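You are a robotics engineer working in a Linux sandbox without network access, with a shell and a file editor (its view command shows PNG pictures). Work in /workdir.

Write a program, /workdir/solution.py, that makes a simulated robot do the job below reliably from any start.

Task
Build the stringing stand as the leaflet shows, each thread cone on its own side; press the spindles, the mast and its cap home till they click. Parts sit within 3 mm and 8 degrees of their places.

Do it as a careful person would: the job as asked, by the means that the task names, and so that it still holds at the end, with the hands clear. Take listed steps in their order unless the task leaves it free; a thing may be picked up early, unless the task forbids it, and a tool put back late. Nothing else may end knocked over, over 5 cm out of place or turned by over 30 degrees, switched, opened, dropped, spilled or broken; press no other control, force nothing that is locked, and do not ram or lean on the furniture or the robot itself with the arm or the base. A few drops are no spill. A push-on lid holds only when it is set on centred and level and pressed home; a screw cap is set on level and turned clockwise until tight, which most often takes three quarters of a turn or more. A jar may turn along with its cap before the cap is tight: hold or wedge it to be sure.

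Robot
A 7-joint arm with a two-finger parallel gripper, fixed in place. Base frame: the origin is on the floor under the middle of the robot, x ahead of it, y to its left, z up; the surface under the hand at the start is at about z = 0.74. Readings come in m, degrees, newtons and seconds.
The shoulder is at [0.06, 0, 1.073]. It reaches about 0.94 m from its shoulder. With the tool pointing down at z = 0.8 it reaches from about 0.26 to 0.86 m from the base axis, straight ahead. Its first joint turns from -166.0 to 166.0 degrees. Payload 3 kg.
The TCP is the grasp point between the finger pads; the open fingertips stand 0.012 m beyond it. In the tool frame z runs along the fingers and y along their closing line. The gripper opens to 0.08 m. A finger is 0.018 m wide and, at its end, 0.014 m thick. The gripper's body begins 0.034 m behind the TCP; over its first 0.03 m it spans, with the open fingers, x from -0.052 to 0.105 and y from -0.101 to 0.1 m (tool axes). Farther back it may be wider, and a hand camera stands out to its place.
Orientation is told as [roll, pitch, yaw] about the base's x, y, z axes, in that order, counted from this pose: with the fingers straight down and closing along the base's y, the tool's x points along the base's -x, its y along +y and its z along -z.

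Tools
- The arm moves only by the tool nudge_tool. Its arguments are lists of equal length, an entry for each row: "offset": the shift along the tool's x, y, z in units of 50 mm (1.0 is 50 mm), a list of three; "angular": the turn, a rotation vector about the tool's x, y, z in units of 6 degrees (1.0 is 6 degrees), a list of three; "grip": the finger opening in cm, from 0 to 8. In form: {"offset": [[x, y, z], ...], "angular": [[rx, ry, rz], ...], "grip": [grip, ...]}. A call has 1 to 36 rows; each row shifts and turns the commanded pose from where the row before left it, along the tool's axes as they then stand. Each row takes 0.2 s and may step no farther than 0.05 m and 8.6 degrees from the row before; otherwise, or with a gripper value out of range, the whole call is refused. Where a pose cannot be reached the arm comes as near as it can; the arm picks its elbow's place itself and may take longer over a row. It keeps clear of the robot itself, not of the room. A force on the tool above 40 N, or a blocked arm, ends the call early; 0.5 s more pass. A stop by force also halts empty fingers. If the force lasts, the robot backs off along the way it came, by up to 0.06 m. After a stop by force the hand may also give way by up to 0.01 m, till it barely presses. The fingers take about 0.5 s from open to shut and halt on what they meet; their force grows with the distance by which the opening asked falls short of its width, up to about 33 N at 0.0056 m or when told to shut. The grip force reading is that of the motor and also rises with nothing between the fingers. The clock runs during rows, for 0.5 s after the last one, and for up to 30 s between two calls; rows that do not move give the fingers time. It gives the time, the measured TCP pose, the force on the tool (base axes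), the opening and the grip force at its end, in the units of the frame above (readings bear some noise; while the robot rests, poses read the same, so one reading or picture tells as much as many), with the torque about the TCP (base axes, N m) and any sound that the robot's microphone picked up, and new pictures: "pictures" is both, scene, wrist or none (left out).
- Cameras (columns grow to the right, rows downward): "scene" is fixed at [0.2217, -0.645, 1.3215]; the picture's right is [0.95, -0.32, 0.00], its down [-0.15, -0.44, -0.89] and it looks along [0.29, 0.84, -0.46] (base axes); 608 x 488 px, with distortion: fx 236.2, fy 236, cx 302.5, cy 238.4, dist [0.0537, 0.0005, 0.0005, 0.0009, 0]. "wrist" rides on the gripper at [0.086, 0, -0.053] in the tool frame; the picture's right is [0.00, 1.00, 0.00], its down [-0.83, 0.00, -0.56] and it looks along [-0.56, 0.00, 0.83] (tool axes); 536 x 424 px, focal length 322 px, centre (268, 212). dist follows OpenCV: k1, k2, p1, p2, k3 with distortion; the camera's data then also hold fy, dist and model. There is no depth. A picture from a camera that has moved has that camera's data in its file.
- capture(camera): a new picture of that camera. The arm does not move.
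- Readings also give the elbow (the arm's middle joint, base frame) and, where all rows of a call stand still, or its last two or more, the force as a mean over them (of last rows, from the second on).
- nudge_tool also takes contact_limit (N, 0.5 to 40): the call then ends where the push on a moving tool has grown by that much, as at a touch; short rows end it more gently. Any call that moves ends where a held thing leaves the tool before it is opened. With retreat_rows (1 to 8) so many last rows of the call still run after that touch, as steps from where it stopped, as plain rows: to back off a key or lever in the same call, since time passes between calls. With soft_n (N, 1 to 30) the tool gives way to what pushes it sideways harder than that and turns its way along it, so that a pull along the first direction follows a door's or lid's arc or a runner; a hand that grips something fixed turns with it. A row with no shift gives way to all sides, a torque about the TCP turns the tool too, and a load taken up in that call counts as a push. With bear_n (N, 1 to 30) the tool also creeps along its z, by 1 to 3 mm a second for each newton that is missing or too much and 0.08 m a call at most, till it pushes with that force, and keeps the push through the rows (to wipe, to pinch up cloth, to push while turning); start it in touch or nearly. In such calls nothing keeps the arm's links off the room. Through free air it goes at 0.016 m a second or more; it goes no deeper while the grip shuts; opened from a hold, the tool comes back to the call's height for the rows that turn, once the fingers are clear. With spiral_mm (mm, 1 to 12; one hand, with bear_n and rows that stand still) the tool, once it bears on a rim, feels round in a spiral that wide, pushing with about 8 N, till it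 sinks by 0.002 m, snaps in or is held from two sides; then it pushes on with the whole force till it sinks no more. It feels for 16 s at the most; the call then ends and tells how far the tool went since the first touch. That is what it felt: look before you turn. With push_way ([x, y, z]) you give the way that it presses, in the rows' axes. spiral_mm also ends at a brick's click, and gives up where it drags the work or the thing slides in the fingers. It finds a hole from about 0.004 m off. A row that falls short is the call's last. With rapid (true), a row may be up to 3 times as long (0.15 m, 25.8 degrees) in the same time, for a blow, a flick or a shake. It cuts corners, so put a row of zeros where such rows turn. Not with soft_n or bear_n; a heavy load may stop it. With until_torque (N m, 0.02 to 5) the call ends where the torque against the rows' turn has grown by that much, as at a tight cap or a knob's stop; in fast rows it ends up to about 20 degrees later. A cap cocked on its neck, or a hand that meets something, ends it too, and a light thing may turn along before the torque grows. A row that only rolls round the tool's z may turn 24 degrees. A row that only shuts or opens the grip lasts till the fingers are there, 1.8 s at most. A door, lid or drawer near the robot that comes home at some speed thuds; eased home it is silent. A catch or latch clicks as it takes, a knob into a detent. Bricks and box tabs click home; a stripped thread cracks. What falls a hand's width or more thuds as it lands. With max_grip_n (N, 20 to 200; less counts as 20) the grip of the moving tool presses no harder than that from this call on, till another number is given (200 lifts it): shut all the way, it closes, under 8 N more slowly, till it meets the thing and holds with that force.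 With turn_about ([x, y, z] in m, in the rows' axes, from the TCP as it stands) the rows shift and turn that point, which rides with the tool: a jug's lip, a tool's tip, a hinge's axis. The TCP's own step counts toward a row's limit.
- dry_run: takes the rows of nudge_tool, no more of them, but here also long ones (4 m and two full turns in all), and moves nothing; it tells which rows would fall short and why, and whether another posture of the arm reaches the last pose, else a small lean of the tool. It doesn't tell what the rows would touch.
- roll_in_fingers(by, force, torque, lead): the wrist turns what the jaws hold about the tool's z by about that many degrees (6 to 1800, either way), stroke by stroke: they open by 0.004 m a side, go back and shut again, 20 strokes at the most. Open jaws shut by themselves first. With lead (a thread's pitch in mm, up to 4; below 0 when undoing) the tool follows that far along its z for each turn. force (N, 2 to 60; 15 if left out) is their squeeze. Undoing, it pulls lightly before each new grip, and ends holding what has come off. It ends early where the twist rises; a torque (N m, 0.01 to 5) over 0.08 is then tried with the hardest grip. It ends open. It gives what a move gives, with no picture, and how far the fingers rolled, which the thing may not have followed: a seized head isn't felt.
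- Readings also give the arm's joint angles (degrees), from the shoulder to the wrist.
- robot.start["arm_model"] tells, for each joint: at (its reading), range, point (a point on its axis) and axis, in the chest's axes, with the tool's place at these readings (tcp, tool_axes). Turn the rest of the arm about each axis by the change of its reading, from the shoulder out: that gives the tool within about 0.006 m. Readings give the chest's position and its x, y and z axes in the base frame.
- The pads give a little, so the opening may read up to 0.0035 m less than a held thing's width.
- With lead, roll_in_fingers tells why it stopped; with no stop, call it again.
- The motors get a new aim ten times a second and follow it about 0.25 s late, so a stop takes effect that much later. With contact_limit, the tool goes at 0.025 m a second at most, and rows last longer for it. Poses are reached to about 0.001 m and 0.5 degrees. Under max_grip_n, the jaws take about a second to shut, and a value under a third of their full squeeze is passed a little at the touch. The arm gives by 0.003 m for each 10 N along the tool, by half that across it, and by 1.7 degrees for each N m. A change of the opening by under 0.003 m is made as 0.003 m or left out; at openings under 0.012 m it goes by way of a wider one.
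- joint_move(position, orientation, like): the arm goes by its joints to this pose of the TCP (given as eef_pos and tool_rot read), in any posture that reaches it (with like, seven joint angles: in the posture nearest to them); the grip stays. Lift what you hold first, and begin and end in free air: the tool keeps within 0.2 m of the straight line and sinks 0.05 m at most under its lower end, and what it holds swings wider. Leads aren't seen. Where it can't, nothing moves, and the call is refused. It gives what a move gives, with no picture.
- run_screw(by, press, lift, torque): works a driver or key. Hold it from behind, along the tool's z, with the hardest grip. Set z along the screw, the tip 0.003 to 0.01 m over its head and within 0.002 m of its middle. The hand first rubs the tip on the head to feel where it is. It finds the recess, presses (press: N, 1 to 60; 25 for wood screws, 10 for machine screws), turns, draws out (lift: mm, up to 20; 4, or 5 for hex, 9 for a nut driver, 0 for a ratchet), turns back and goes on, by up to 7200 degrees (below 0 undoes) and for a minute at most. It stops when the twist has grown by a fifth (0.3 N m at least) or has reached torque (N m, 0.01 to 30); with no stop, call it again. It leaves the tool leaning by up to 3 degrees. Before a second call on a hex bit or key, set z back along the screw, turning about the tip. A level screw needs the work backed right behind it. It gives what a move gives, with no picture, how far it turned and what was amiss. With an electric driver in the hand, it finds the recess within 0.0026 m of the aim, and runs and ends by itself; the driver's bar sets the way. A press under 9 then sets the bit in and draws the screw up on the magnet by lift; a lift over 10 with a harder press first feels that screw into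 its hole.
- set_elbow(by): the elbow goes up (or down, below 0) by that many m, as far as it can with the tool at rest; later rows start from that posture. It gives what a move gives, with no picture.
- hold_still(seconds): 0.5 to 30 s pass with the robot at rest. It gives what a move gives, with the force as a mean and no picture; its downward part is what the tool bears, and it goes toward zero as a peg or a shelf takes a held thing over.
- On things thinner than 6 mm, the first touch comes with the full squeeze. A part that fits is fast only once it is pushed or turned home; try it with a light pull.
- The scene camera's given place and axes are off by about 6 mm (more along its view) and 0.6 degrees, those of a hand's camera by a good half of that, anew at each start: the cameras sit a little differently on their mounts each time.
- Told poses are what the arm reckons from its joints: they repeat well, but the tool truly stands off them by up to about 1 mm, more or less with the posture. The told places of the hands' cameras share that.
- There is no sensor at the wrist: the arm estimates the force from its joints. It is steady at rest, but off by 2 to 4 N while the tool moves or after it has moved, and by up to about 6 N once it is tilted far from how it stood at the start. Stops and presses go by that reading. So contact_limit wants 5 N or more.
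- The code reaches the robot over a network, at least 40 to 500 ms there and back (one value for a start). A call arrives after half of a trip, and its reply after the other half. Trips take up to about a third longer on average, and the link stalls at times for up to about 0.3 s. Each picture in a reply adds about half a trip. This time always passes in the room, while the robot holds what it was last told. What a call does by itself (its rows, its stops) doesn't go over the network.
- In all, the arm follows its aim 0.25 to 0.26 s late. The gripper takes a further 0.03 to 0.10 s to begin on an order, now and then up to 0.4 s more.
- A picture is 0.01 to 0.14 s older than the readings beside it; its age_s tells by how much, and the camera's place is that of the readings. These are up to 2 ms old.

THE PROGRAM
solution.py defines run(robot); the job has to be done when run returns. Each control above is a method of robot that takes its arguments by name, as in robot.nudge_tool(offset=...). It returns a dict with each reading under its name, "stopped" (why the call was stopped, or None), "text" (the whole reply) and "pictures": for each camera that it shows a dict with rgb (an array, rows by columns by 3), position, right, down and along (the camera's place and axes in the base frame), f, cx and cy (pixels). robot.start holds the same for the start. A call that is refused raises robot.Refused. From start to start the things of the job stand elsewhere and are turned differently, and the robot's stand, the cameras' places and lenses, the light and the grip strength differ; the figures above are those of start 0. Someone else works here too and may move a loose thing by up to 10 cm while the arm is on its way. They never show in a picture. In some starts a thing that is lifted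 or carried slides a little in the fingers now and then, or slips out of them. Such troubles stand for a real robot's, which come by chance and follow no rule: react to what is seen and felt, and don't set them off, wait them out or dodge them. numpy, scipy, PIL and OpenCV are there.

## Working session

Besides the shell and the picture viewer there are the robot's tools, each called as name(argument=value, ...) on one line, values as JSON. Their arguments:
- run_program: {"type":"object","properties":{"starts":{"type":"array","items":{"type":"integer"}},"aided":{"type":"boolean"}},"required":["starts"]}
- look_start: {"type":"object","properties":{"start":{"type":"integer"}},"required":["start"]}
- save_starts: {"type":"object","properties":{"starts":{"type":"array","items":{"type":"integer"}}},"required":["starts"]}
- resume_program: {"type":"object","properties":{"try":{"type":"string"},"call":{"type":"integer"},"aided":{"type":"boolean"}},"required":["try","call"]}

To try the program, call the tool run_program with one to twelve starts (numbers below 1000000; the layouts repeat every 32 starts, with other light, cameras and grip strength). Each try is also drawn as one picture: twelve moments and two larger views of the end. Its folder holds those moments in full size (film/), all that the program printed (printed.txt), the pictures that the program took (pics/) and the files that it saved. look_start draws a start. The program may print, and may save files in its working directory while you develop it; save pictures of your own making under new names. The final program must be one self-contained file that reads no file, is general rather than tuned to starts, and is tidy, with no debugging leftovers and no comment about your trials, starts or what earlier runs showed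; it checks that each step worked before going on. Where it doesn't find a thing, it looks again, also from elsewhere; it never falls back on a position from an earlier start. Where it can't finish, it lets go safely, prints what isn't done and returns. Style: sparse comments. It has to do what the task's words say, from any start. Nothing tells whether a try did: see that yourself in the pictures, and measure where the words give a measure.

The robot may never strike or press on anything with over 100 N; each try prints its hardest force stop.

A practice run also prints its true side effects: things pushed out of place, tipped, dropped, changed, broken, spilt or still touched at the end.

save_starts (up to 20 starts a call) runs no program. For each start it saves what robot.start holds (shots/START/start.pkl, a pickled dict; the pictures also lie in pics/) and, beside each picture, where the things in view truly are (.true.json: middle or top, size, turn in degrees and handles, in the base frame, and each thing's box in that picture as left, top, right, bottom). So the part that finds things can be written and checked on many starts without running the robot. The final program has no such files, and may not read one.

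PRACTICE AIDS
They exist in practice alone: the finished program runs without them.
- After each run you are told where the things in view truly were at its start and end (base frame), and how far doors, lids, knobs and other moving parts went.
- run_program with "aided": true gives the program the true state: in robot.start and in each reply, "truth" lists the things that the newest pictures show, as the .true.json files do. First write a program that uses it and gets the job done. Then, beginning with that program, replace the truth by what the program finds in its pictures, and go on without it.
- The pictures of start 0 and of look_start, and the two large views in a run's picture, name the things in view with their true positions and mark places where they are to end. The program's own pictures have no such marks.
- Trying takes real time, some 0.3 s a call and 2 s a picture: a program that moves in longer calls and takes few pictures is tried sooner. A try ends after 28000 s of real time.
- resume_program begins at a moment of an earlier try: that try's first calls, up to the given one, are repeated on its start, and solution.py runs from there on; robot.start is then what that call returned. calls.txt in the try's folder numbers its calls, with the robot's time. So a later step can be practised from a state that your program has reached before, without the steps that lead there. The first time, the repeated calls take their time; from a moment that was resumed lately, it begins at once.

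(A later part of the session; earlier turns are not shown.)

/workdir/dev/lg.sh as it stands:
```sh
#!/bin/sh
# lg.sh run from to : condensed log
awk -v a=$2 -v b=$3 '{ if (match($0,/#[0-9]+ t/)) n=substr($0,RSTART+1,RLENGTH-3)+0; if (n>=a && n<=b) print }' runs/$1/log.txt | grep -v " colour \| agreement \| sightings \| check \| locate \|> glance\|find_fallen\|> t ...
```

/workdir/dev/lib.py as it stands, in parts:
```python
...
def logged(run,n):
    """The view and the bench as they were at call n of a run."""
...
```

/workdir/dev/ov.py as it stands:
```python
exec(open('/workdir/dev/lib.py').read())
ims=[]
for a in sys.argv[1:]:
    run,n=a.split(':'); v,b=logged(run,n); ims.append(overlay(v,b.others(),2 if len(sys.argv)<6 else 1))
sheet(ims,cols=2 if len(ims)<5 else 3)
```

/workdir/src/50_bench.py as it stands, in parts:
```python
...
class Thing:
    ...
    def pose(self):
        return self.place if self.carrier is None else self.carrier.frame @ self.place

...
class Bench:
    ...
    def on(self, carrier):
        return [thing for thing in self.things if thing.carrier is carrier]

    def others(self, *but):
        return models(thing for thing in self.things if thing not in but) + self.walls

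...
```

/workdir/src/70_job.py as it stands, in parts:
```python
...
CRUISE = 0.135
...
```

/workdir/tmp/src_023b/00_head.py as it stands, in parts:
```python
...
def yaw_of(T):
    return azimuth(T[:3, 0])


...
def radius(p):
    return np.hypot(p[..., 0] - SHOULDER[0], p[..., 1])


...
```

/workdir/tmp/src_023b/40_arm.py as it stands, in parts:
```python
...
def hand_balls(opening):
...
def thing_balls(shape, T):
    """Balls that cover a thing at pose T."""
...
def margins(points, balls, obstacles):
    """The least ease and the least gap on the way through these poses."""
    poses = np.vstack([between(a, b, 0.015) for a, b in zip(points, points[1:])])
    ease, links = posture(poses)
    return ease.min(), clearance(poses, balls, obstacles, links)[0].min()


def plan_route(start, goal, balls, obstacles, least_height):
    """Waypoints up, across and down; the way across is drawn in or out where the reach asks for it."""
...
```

View /workdir/tmp/a.png

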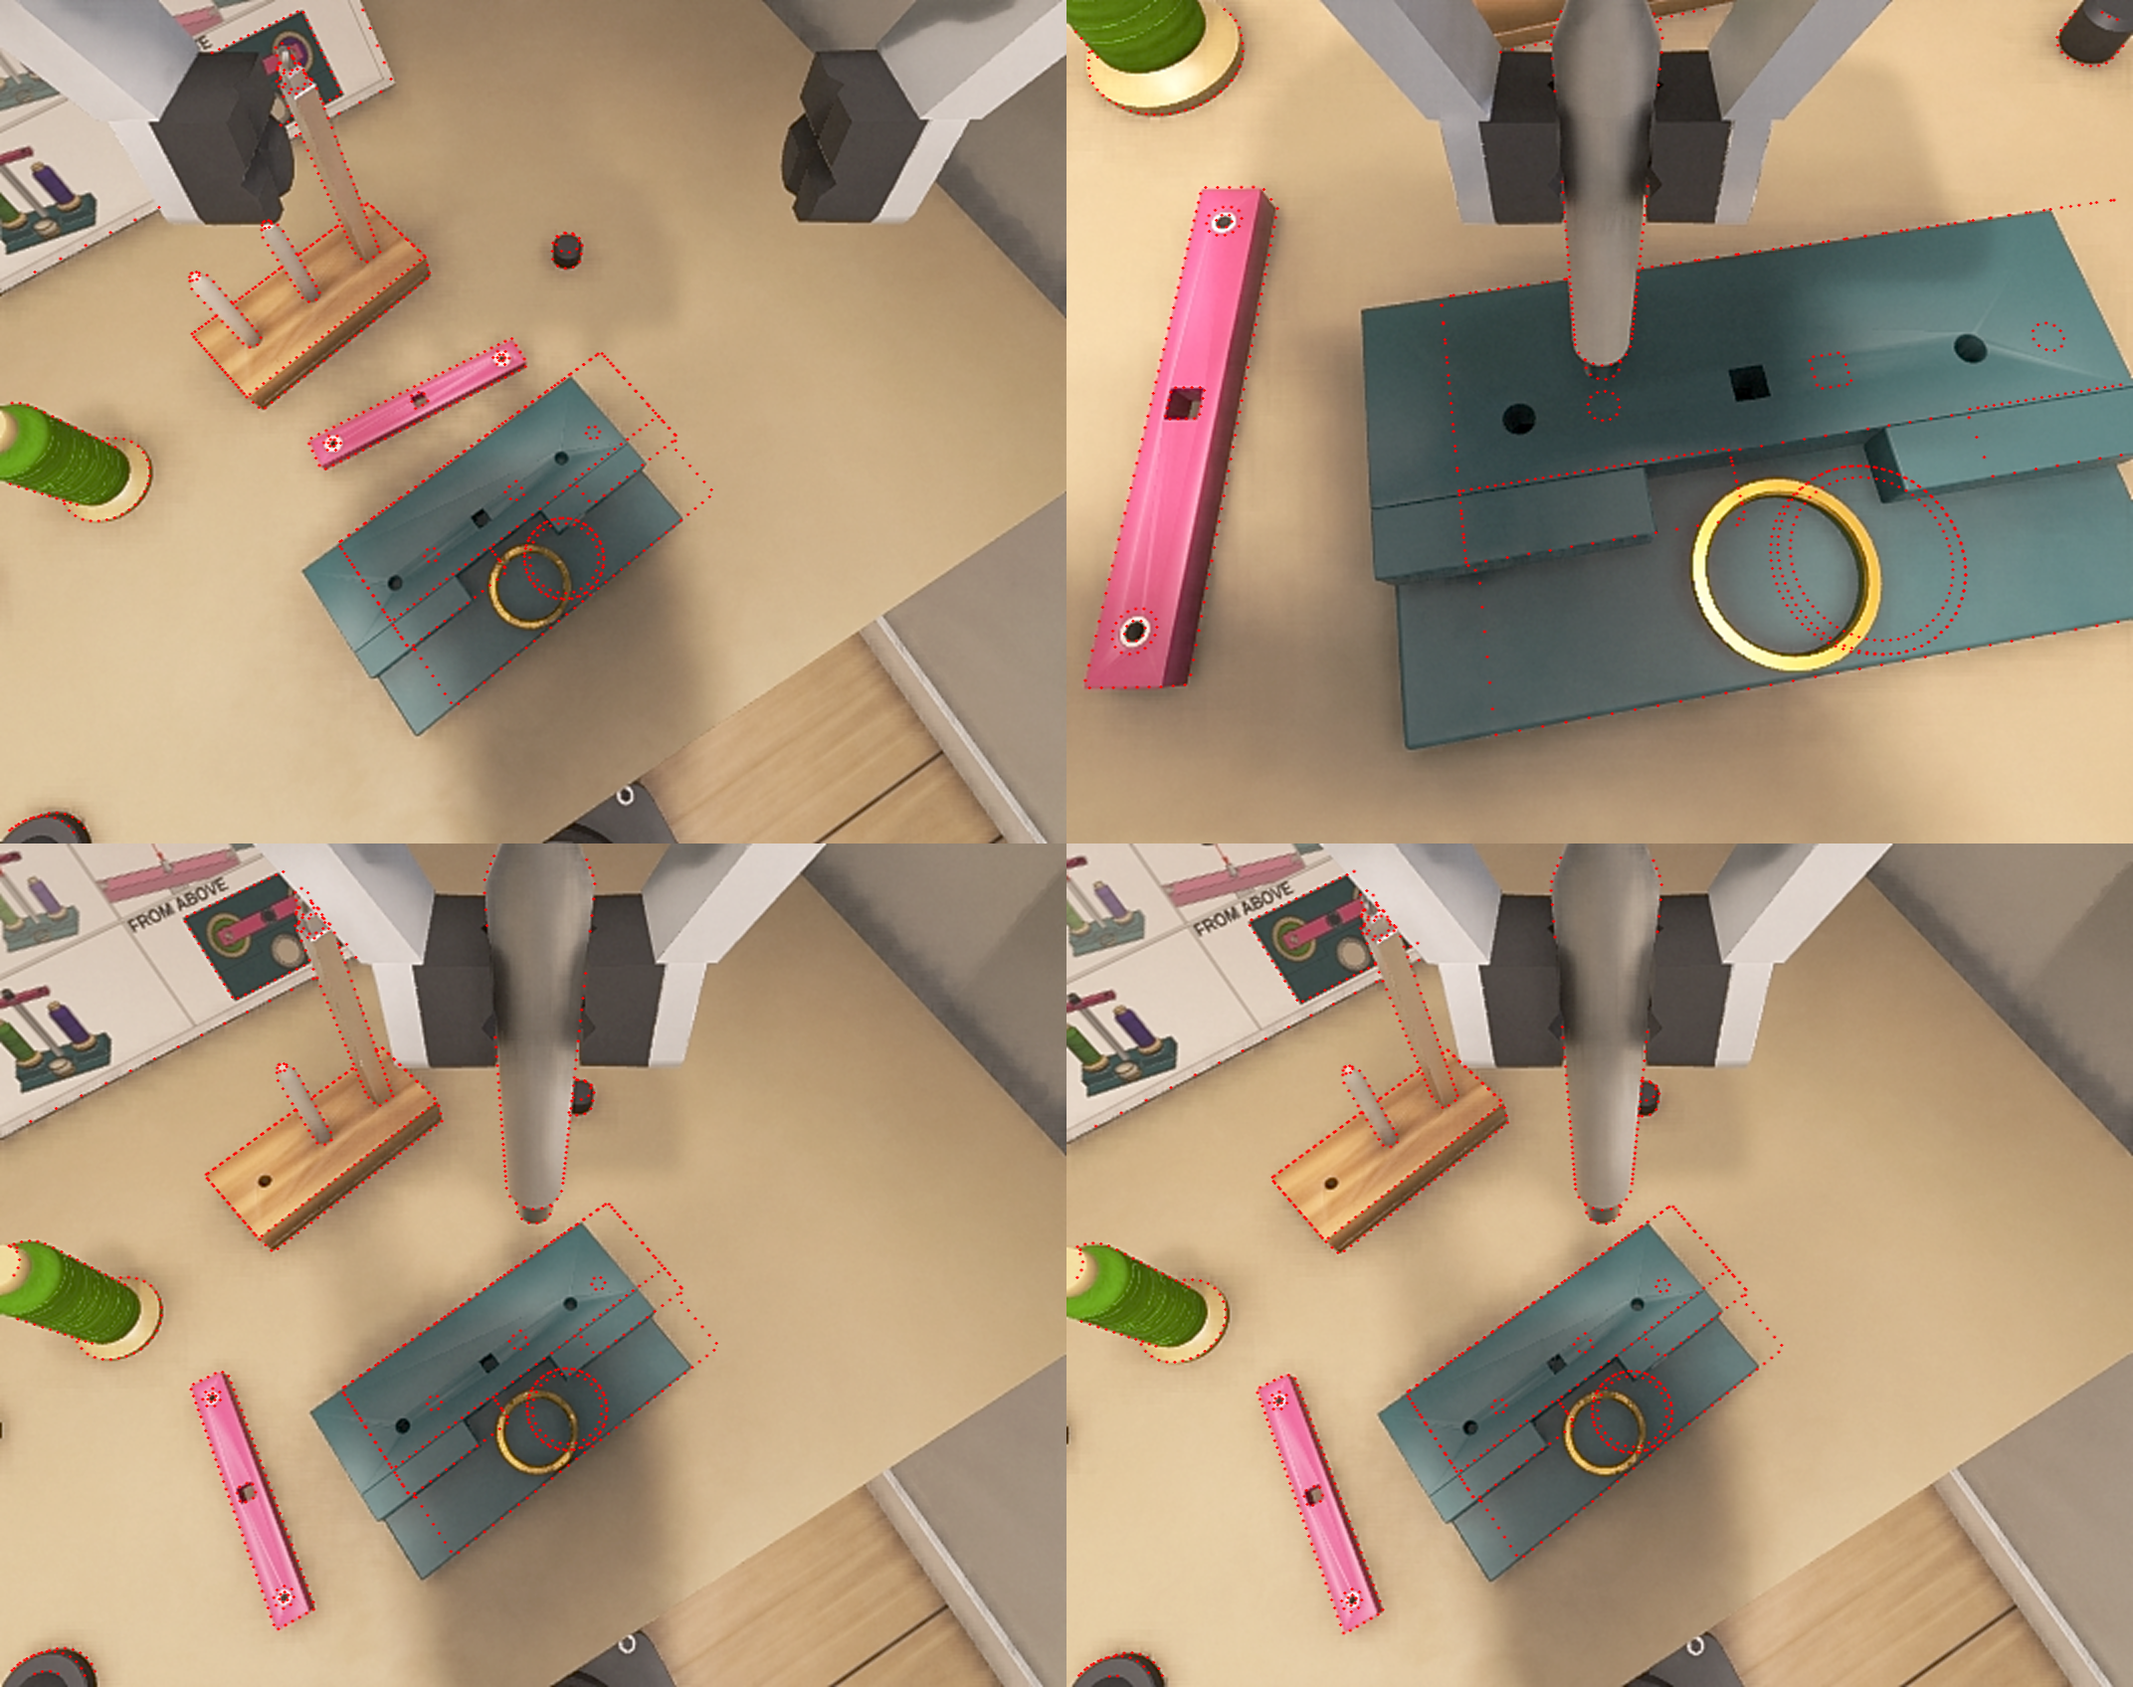

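```bash
cd /workdir && dev/lg.sh 025_start87 185 300 150 | head -150; ls runs/025_start87 | grep -v pkl; ls runs/025_start87/film
```

```text
#185 t367.5 x23 [0.6699, -0.1202, 0.8682] [0.1, 15.3, 30.5] F[-2.1, -1.4, 2.6] w0.0449 
> release violet[0.6661 -0.1225 0.7785 y-23.7 t0.1] [0.0700 0.0200 0.0370 y0.0 t0.0] base[0.6582 -0.0514 0.7400 y-99.9 t0.0]
#186 t368.5 x2 [0.6699, -0.1202, 0.8682] [0.3, 14.8, 30.6] F[-1.7, -1.3, 2.4] w0.0579 
#187 t370.5 x7 [0.6703, -0.1199, 0.9242] [-0.4, 15.0, 30.4] F[0.9, 0.6, 1.2] w0.0579 
shows view188 violet[0.6659 -0.1238 0.7770 y-99.9 t0.0] -> True s0.46
> carry_out mast
> mount mast
> fetch mast
> make_room mast
choose mast -> (mast[0.6773 -0.3813 0.7510 y-70.4 t0.0] (0.6773 -0.3813 0.9210 y19.6 p10.0)) s0.46
> review block[0.6589 -0.3295 0.7400 y-70.4 t0.0]
#189 t373.4 x9 [0.604, -0.299, 1.1289] [0.4, 15.1, -28.8] F[-1.6, 0.9, 1.5] w0.0579 
choose mast -> (mast[0.6758 -0.3808 0.7510 y-70.4 t0.0] (0.6758 -0.3808 0.9210 y19.6 p10.0)) s0.39
> pick mast[0.6758 -0.3808 0.7510 y-70.4 t0.0] (0.6758 -0.3808 0.9210 y19.6 p10.0)
> take_hold mast[0.6758 -0.3808 0.7510 y-70.4 t0.0] (0.6758 -0.3808 0.9210 y19.6 p10.0)
#191 t376.3 x8 [0.6753, -0.3811, 0.9807] [-0.1, 10.3, 19.8] F[-1.4, 0.1, 2.8] w0.037 
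#192 t377.1 x1 [0.6754, -0.3823, 0.9795] [0.1, 9.9, 19.6] F[-0.2, 0.3, 2.7] w0.037 
fit_near view193 mast[0.6758 -0.3808 0.7510 y-70.4 t0.0] -> (0.4696 [0.6748 -0.3799 0.7510 y-69.8 t0.0]) s0.47
#194 t380.7 x13 [0.6753, -0.3798, 0.9231] [-0.2, 10.3, 20.1] F[-1.0, -1.5, 1.6] w0.037 
#195 t381.5 x1 [0.6752, -0.3795, 0.9212] [-0.2, 10.3, 20.1] F[0.1, -0.2, 2.5] w0.037 
#196 t382.7 x2 [0.6752, -0.3796, 0.9213] [-0.2, 10.3, 20.1] F[0.3, -0.2, 2.8] w0.0147 
#197 t384.1 x4 [0.6749, -0.3797, 0.9511] [-0.2, 10.3, 20.1] F[-0.6, 0.0, 0.8] w0.0147 
< mast[0.6746 -0.3804 0.7808 y-69.9 t0.2]
#198 t386.4 x11 [0.7125, -0.3078, 1.0462] [0.0, 19.9, 12.8] F[-0.7, -0.1, 0.2] w0.0147  out of reach, approached as far as the arm can: row 6 (row 6: 
DROP mast[0.6843 -0.3142 0.8784 y-77.2 t9.6]
#199 t387.7 x3 [0.7116, -0.3032, 1.046] [0.3, 20.2, 12.4] F[-0.9, -0.7, 3.1] w0.0268  out of reach, approached as far as the arm can: row 1 (row 1: th
#200 t390.1 x6 [0.7095, -0.302, 1.0612] [-0.3, 20.0, 12.2] F[-1.0, -0.2, -0.4] w0.0  out of reach, approached as far as the arm can: row 6 (row 6: the
!! Trouble mount it slipped in the fingers
> recover it slipped in the fingers mast
#201 t391.1 x1 [0.7087, -0.3017, 1.063] [-0.3, 20.1, 12.2] F[0.2, 0.0, 2.6] w0.0 
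> mount mast
> fetch mast
> make_room mast
choose mast -> (mast[0.6974 -0.3050 0.7400 y-77.7 t0.0] (0.6974 -0.3050 0.9100 y12.3 p15.0)) s0.47
> review mast[0.6974 -0.3050 0.7400 y-77.7 t0.0]
> retrace mast[0.6974 -0.3050 0.7400 y-77.7 t0.0]
tell_ends (view210 view213 view216) (view203 view205 view207) mast[0.7463 -0.3116 0.7545 y-30.6 t86.8] -> True s0.47
choose mast -> (mast[0.7469 -0.3107 0.7490 y15.3 t88.1] None) s0.47
> relay mast[0.7469 -0.3107 0.7490 y15.3 t88.1]
> pick mast[0.7469 -0.3107 0.7490 y15.3 t88.1] (0.7641 -0.2925 0.7568 y46.7 p5.0)
> take_hold mast[0.7469 -0.3107 0.7490 y15.3 t88.1] (0.7641 -0.2925 0.7568 y46.7 p5.0)
#217 t479.3 x20 [0.7632, -0.2936, 0.8459] [-0.2, 5.3, 46.8] F[-0.7, 0.7, 2.0] w0.0376 
#218 t482.3 x12 [0.7643, -0.292, 0.7942] [0.0, 4.9, 46.3] F[-0.6, -0.5, 2.8] w0.0376 
fit_near view219 mast[0.7469 -0.3107 0.7490 y15.3 t88.1] -> (0.5598 [0.7463 -0.3101 0.7490 y15.1 t88.1]) s0.56
#220 t485.1 x9 [0.7635, -0.2929, 0.7586] [0.0, 4.9, 46.3] F[0.1, 0.1, 2.1] w0.0376 
#221 t485.9 x1 [0.7627, -0.2919, 0.757] [0.0, 4.9, 46.3] F[-0.6, 1.2, 2.3] w0.0376 
#222 t487.7 x5 [0.7637, -0.2913, 0.7542] [0.0, 4.9, 46.3] F[-0.8, -0.9, 2.9] w0.0376 stopped in row 5:  changed by as much as was asked; the commanded
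#223 t488.5 x1 [0.7635, -0.2912, 0.7553] [0.0, 4.9, 46.3] F[0.0, -1.3, 2.6] w0.0376 
#224 t489.7 x2 [0.7635, -0.2912, 0.7552] [0.0, 4.9, 46.8] F[0.9, -1.6, 2.5] w0.0147 
#225 t491.1 x4 [0.7634, -0.2914, 0.785] [0.0, 5.1, 46.7] F[-1.1, -0.4, 1.6] w0.0147 
> put_down mast[0.7459 -0.3100 0.7789 y46.7 t88.3] [0.6865 0.2061 0.7473 y-161.8 t90.0]
fit_held view226 mast[0.7459 -0.3100 0.7789 y46.7 t88.3] -> 0.3888 s0.43
#227 t494.4 x36 [0.7635, -0.2913, 0.8278] [0.0, 5.0, 46.7] F[1.6, 0.0, 0.8] w0.0 stopped in row 10: the held thing left the tool; the commanded pose i
!! Trouble travel it slipped in the fingers
> recover it slipped in the fingers mast
#228 t496.2 x6 [0.7636, -0.2916, 0.8781] [0.0, 5.0, 46.7] F[0.1, 1.5, -0.4] w0.0 
> mount mast
> fetch mast
> make_room mast
choose mast -> (mast[0.7463 -0.3101 0.7490 y15.1 t88.1] None) s0.43
> review mast[0.7463 -0.3101 0.7490 y15.1 t88.1]
> retrace mast[0.7463 -0.3101 0.7490 y15.1 t88.1]
tell_ends (view237 view240 view244) (view230 view232 view234) mast[0.7372 -0.3197 0.7500 y-31.8 t87.4] -> True s0.38
choose mast -> (mast[0.7372 -0.3185 0.7474 y5.1 t84.7] None) s0.38
> relay mast[0.7372 -0.3185 0.7474 y5.1 t84.7]
> pick mast[0.7372 -0.3185 0.7474 y5.1 t84.7] (0.7542 -0.3003 0.7566 y46.4 p5.0)
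> take_hold mast[0.7372 -0.3185 0.7474 y5.1 t84.7] (0.7542 -0.3003 0.7566 y46.4 p5.0)
#245 t581.1 x20 [0.7548, -0.3007, 0.8536] [-0.1, 4.8, 46.5] F[1.5, -0.3, 2.9] w0.04 
#246 t584.1 x12 [0.7536, -0.3003, 0.8004] [0.0, 4.8, 46.5] F[0.2, 0.6, 3.1] w0.04 
fit_near view247 mast[0.7372 -0.3185 0.7474 y5.1 t84.7] -> (0.525 [0.7388 -0.3155 0.7474 y3.6 t84.7]) s0.52
#248 t587.0 x10 [0.7561, -0.2978, 0.7587] [-0.1, 5.3, 44.7] F[1.2, 0.0, 4.9] w0.04 
#249 t587.9 x1 [0.7562, -0.2975, 0.7567] [-0.1, 5.3, 44.7] F[0.9, 0.4, 4.2] w0.04 
#250 t589.9 x5 [0.7564, -0.298, 0.7543] [-0.1, 5.3, 44.7] F[1.8, -0.4, 2.0] w0.04 stopped in row 5:  changed by as much as was asked; the commanded po
#251 t590.7 x1 [0.7568, -0.298, 0.7551] [-0.1, 5.3, 44.7] F[1.2, 0.2, 1.3] w0.04 
#252 t591.9 x2 [0.7567, -0.298, 0.7551] [-0.1, 5.3, 44.7] F[1.0, 0.3, 1.5] w0.0147 
#253 t593.3 x4 [0.7566, -0.297, 0.7852] [0.0, 5.4, 44.7] F[0.3, -0.4, -0.2] w0.0147 
> put_down mast[0.7388 -0.3146 0.7776 y44.6 t84.7] [0.6865 0.2061 0.7473 y-161.8 t90.0]
fit_held view254 mast[0.7388 -0.3146 0.7776 y44.6 t84.7] -> 0.4425 s0.44
#255 t599.5 x24 [0.7568, -0.2976, 0.894] [-0.1, 5.5, 44.6] F[-0.7, -0.7, -1.2] w0.0145 
#256 t600.3 x1 [0.7572, -0.2967, 0.8924] [-0.1, 5.4, 44.7] F[-0.8, 0.4, 0.4] w0.0145 
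#257 t608.1 x36 [0.7645, -0.1194, 0.894] [-0.1, 4.1, 94.6] F[-0.7, -1.3, 1.5] w0.0145 
#258 t616.1 x36 [0.7321, 0.0435, 0.8931] [0.0, 2.9, 144.4] F[0.0, -1.0, 2.3] w0.0147 
#259 t624.0 x36 [0.6627, 0.1857, 0.8925] [0.2, 2.5, -166.1] F[0.5, 1.1, -0.7] w0.0145 
#260 t625.2 x3 [0.6553, 0.1963, 0.8937] [0.0, 2.0, -161.8] F[-0.9, -0.3, 0.7] w0.0145 
#261 t626.4 x3 [0.656, 0.1961, 0.8289] [0.0, 2.0, -161.8] F[-1.0, 1.3, 1.7] w0.0145 
#262 t628.7 x11 [0.6561, 0.1965, 0.8009] [0.2, 2.1, -161.8] F[1.7, 0.4, 1.8] w0.0145 stopped in row 8:  changed by as much as was asked; the commanded
!! Trouble travel the arm was stopped on its way
> recover the arm was stopped on its way mast
#263 t630.5 x6 [0.6551, 0.1954, 0.851] [-0.2, 1.9, -161.8] F[-1.4, 0.9, 2.3] w0.0145 
> mount mast
> review base[0.6592 -0.0522 0.7400 y-99.8 t0.0]
#264 t637.9 x33 [0.5997, -0.047, 1.1291] [0.1, 15.3, -4.8] F[-0.9, -0.2, 0.7] w0.0145 
find_again view265 leaflet[0.8464 -0.0136 0.7400 y-100.9 t0.0] -> False s0.12
> line_up mast[0.5679 -0.0441 1.1348 y173.6 t103.2] mast
!! Trouble line_up it can't be brought there as it is held
> recover it can't be brought there as it is held mast
#266 t639.7 x1 [0.5996, -0.0466, 1.1318] [-0.2, 14.9, -5.2] F[-0.9, -0.3, 0.3] w0.0145 
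> put_down mast[0.5678 -0.0434 1.1372 y174.5 t102.8]
fit_held view267 mast[0.5678 -0.0434 1.1372 y174.5 t102.8] -> 0.4345 s0.47
#268 t651.7 x34 [0.655, 0.1977, 0.8287] [-0.2, 1.4, -161.8] F[-0.5, 1.2, 1.6] w0.0145 
#269 t654.0 x11 [0.6564, 0.1974, 0.8006] [0.2, 1.6, -161.9] F[-1.0, 1.3, 0.3] w0.0145 stopped in row 9:  changed by as much as was asked; the commande
!! Trouble travel the arm was stopped on its way
> recover the arm was stopped on its way mast
#270 t655.8 x6 [0.6556, 0.1972, 0.8507] [-0.2, 1.4, -161.4] F[-0.5, 0.4, -0.1] w0.0145 
> mount mast
> review base[0.6591 -0.0522 0.7400 y-99.6 t0.0]
#271 t663.4 x34 [0.598, -0.0475, 1.1304] [0.2, 14.8, -5.0] F[0.5, 0.3, 1.3] w0.0145 
find_again view272 leaflet[0.8464 -0.0136 0.7400 y-100.9 t0.0] -> False s0.16
> line_up mast[0.5669 -0.0443 1.1363 y172.6 t103.3] mast
!! Trouble line_up it can't be brought there as it is held
> recover it can't be brought there as it is held mast
#273 t665.2 x1 [0.598, -0.0469, 1.1325] [0.1, 14.8, -4.9] F[1.0, -1.1, 0.5] w0.0145 
> put_down mast[0.5669 -0.0437 1.1384 y173.1 t103.3]
fit_held view274 mast[0.5669 -0.0437 1.1384 y173.1 t103.3] -> 0.4346 s0.44
#275 t676.6 x34 [0.6557, 0.1951, 0.8279] [0.2, 1.5, -162.3] F[-1.8, -0.1, 1.2] w0.0145 
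#276 t678.9 x11 [0.6568, 0.1963, 0.8002] [0.1, 1.4, -161.9] F[-0.7, 0.6, 2.0] w0.0145 stopped in row 8:  changed by as much as was asked; the commande
!! Trouble travel the arm was stopped on its way
> recover the arm was stopped on its way mast
#277 t680.7 x6 [0.6565, 0.1956, 0.8498] [-0.3, 1.2, -161.5] F[-1.6, 0.6, -0.5] w0.0145 
> mount mast
> review base[0.6594 -0.0524 0.7400 y-99.6 t0.0]
#278 t688.3 x34 [0.5993, -0.0455, 1.1313] [-0.2, 15.2, -4.9] F[1.1, -0.6, 0.7] w0.0145 
find_again view279 leaflet[0.8464 -0.0136 0.7400 y-100.9 t0.0] -> False s0.06
> line_up mast[0.5683 -0.0423 1.1375 y174.6 t103.8] mast
!! Trouble line_up it can't be brought there as it is held
> stand_back 
> put_down mast[0.5683 -0.0423 1.1375 y174.6 t103.8]
fit_held view280 mast[0.5683 -0.0423 1.1375 y174.6 t103.8] -> 0.4306 s0.41
#281 t700.9 x35 [0.6589, 0.1962, 0.8293] [-0.2, 1.7, -162.3] F[-0.4, 0.6, 1.9] w0.0145 
#282 t703.1 x12 [0.6582, 0.1964, 0.8043] [0.1, 1.2, -161.8] F[-0.2, -0.8, 4.0] w0.0145 stopped in row 8:  changed by as much as was asked; the command
!! Trouble travel the arm was stopped on its way
#283 t704.2 x11 [0.6575, 0.1964, 0.8037] [0.4, 1.3, -161.8] F[0.4, 0.2, 1.3] w0.0145 stopped in row 2:  changed by as much as was asked; the commanded
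#284 t705.2 x2 [0.6575, 0.1964, 0.8037] [0.3, 1.3, -161.9] F[0.7, 0.1, 1.4] w0.0297 
#285 t715.6 x14 [0.658, 0.1965, 1.0499] [0.1, 1.0, -161.9] F[-0.2, 1.0, 0.7] w0.0297 
calls.txt
film
film.png
log.txt
pics
printed.txt
solution.py
00_0s.png
01_37s.png
02_79s.png
03_104s.png
04_136s.png
05_174s.png
06_207s.png
07_272s.png
08_345s.png
09_479s.png
10_581s.png
11_716s.png
```

```bash
cd /workdir && python3 dev/ov.py 025_start87:265 025_start87:190 025_start87:254 025_start87:279
```

```text
(no output)
```

View /workdir/tmp/a.png

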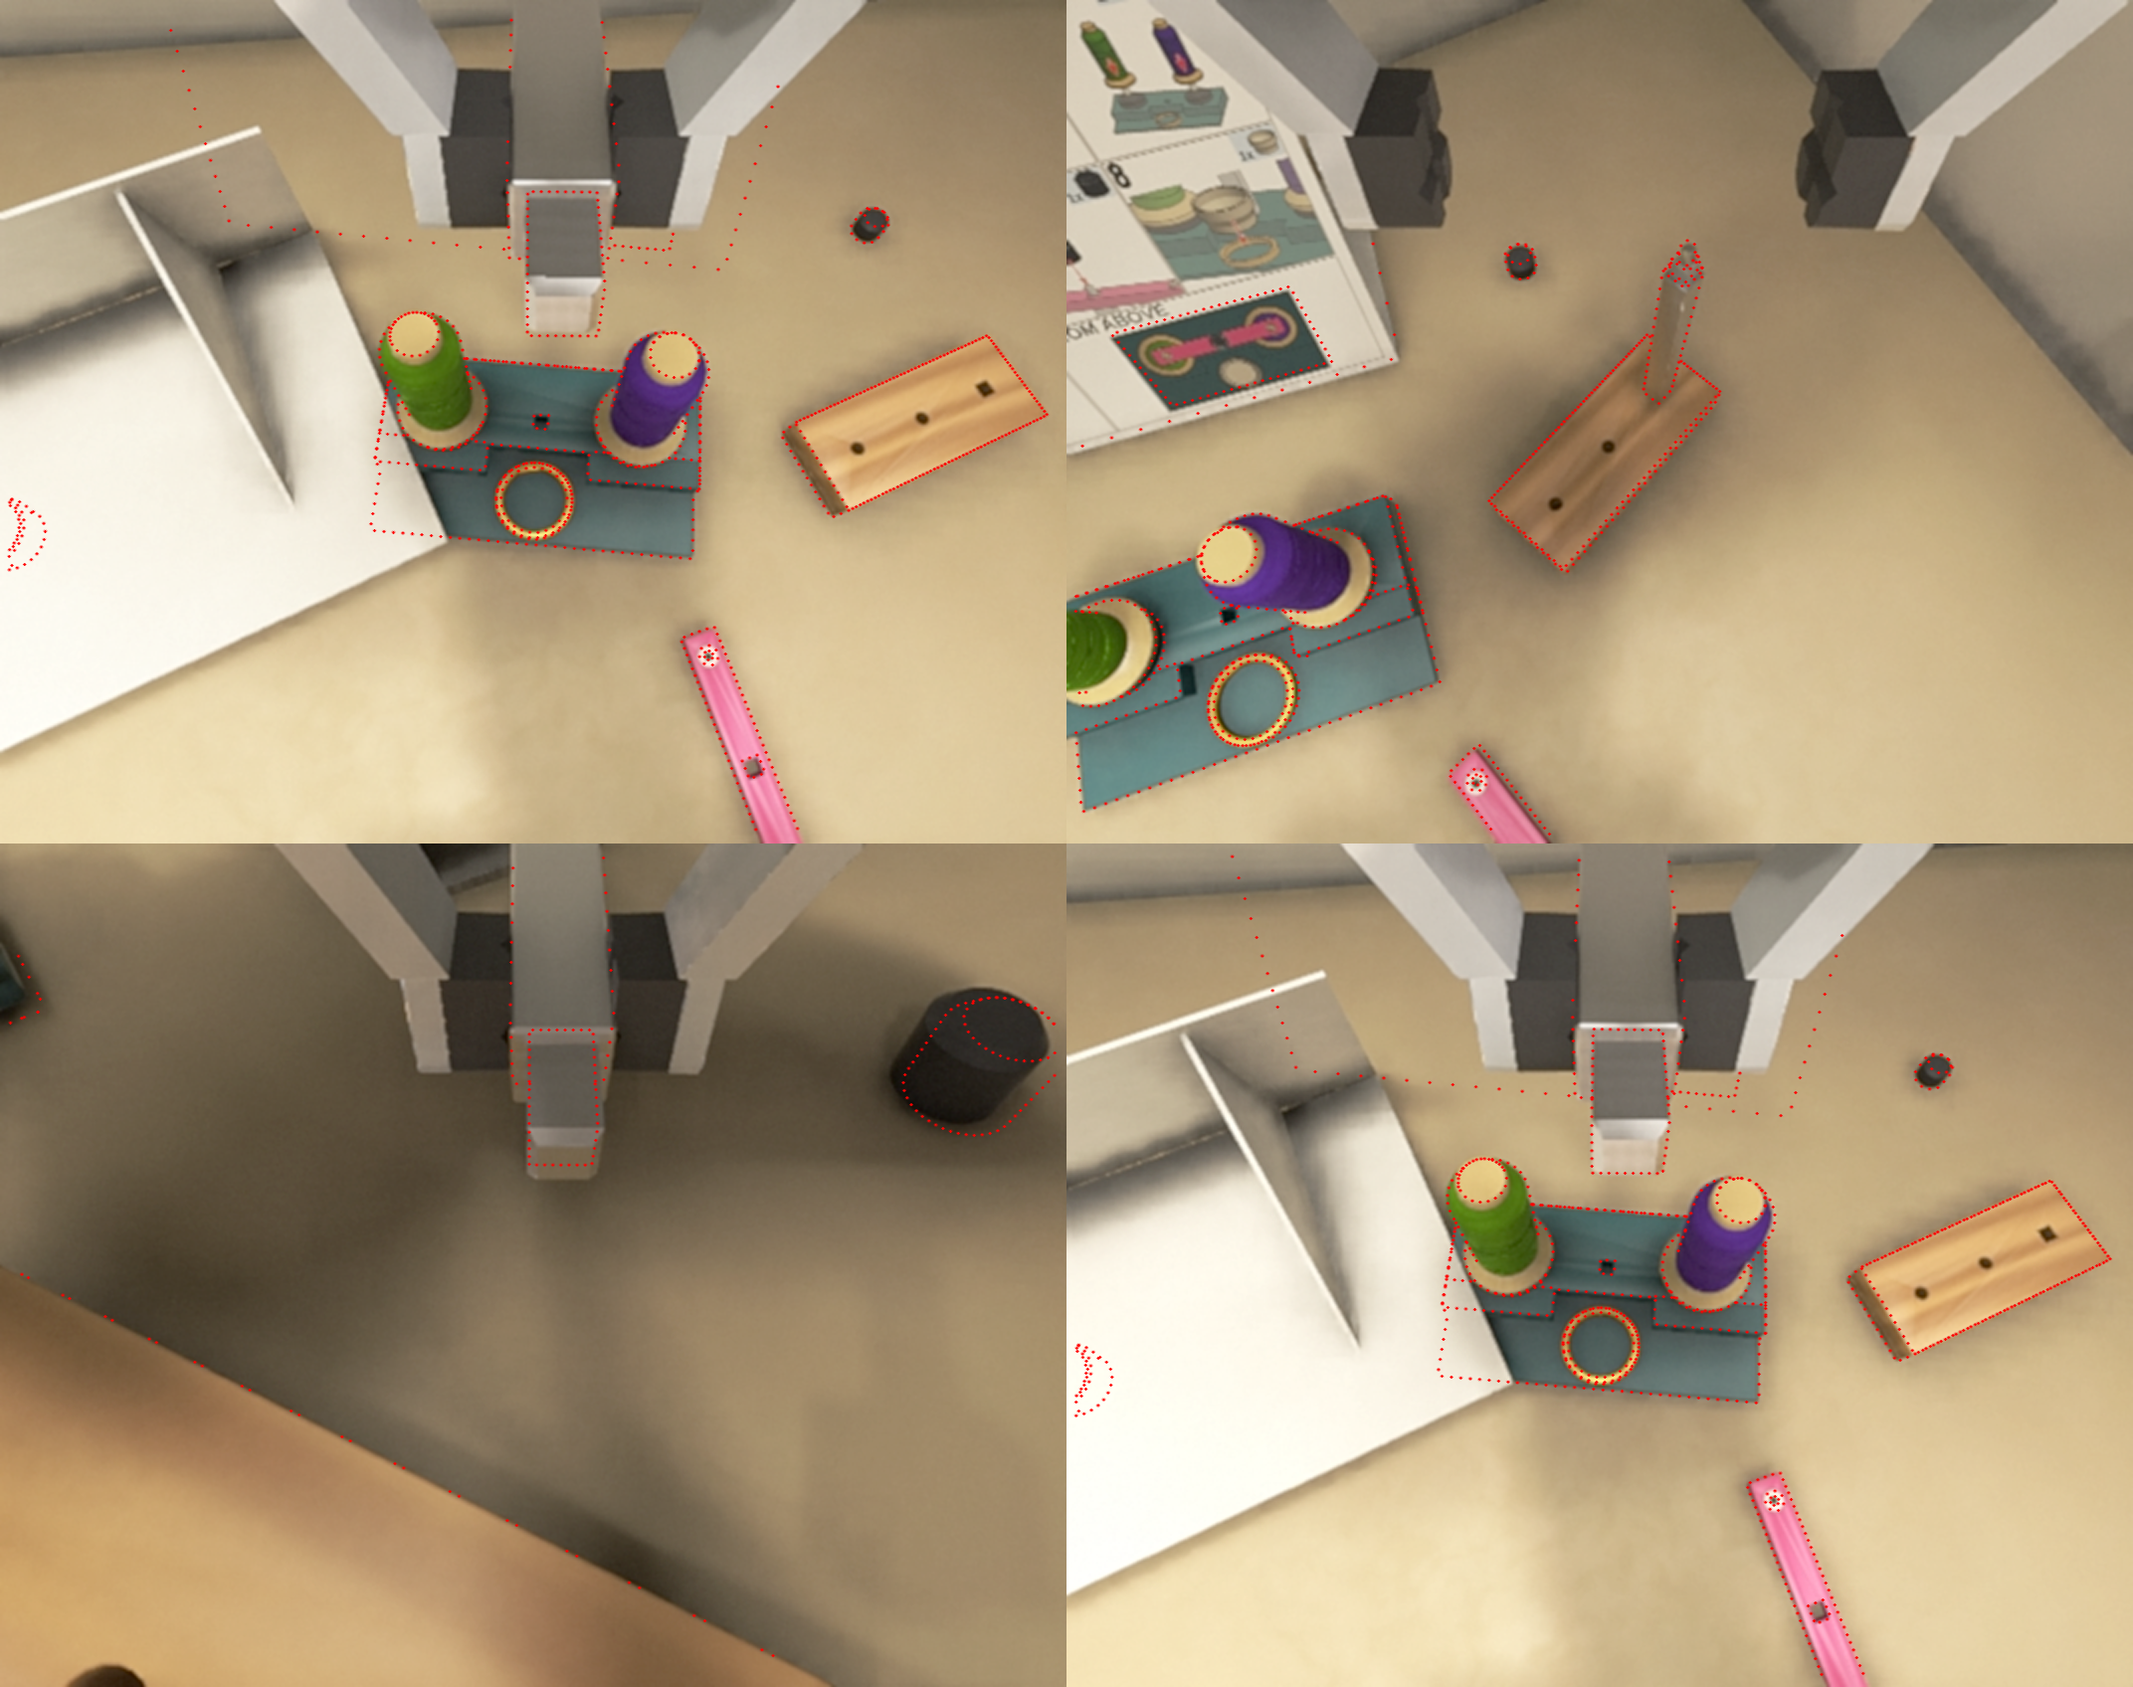

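View /workdir/runs/025_start87/film/11_716s.png

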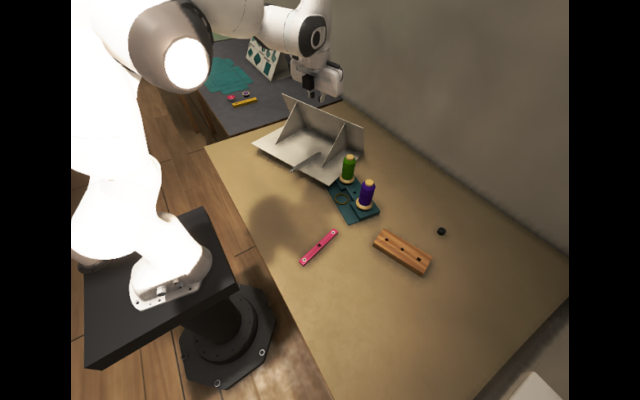

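```bash
cd /workdir && grep -n "> travel" runs/025_start87/log.txt | tail -12 | head -4; cat > dev/t_route87.py <<'E'
exec(open('/workdir/dev/lib.py').read())
v,b=logged('025_start87',254)
part=b.on(b.arm)[0]
start=np.array([0.7566,-0.297,0.7852,44.7,5.4]); goal=np.array([0.656,0.1961,0.786,198.2,2.0])
balls=np.vstack([hand_balls(.0147),thing_balls(part.shape,part.place)]); obs=b.others(part)
print([ (t.kind,t.pose[:3,3].round(3),round(yaw_of(t.pose))) for t in b.things])
r=[start,*plan_route(start,goal,balls,obs,CRUISE)]
for a,c in zip(r,r[1:]): print(c.round(3),round(radius(c),3),np.round(margins([a,c],balls,obs),3))
print(margins([start,start],balls,obs),margins([goal,goal],balls,obs))
E
OMP_NUM_THREADS=1 python3 dev/t_route87.py
```

```text
449:          > travel (0.7085 -0.2044 1.1000 y-77.5 p15.0)
453:          > travel (0.7813 -0.2394 0.8844 y61.6 p15.0)
456:          > travel (0.7813 -0.2394 0.8844 y-78.4 p15.0)
459:          > travel (0.7813 -0.2394 0.8844 y141.6 p15.0)
[('leaflet', array([ 0.846, -0.014,  0.74 ]), -101), ('base', array([ 0.659, -0.052,  0.74 ]), -100), ('lime', array([0.691, 0.013, 0.777]), -100), ('violet', array([ 0.667, -0.125,  0.777]), -100), ('arm', array([ 0.443, -0.17 ,  0.74 ]), 14), ('seat', array([ 0.667, -0.125,  0.766]), -100), ('seat', array([0.691, 0.013, 0.766]), -100), ('block', array([ 0.658, -0.33 ,  0.74 ]), -71), ('spindle', array([0.691, 0.013, 0.751]), -100), ('spindle', array([ 0.667, -0.125,  0.751]), -100), ('mast', array([ 0.739, -0.315,  0.778]), 45), ('cap', array([ 0.837, -0.348,  0.74 ]), 0), ('cup', array([0.63, 0.33, 0.74]), 0)]
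[ 0.757 -0.297  0.889 44.7    5.4  ] 0.757 [ 1.213 -0.028]
[ 0.757 -0.297  0.889 44.7    5.4  ] 0.757 [1.303 0.012]
[6.560e-01 1.960e-01 8.890e-01 1.982e+02 2.000e+00] 0.627 [ 1.101e+00 -1.000e-03]
[6.560e-01 1.960e-01 8.890e-01 1.982e+02 2.000e+00] 0.627 [1.101 0.06 ]
[6.560e-01 1.960e-01 7.860e-01 1.982e+02 2.000e+00] 0.627 [1.08  0.056]
(np.float64(1.1673474198802123), np.float64(-0.034271398271476544)) (np.float64(1.0796388332647826), np.float64(0.05641455478378971))
```

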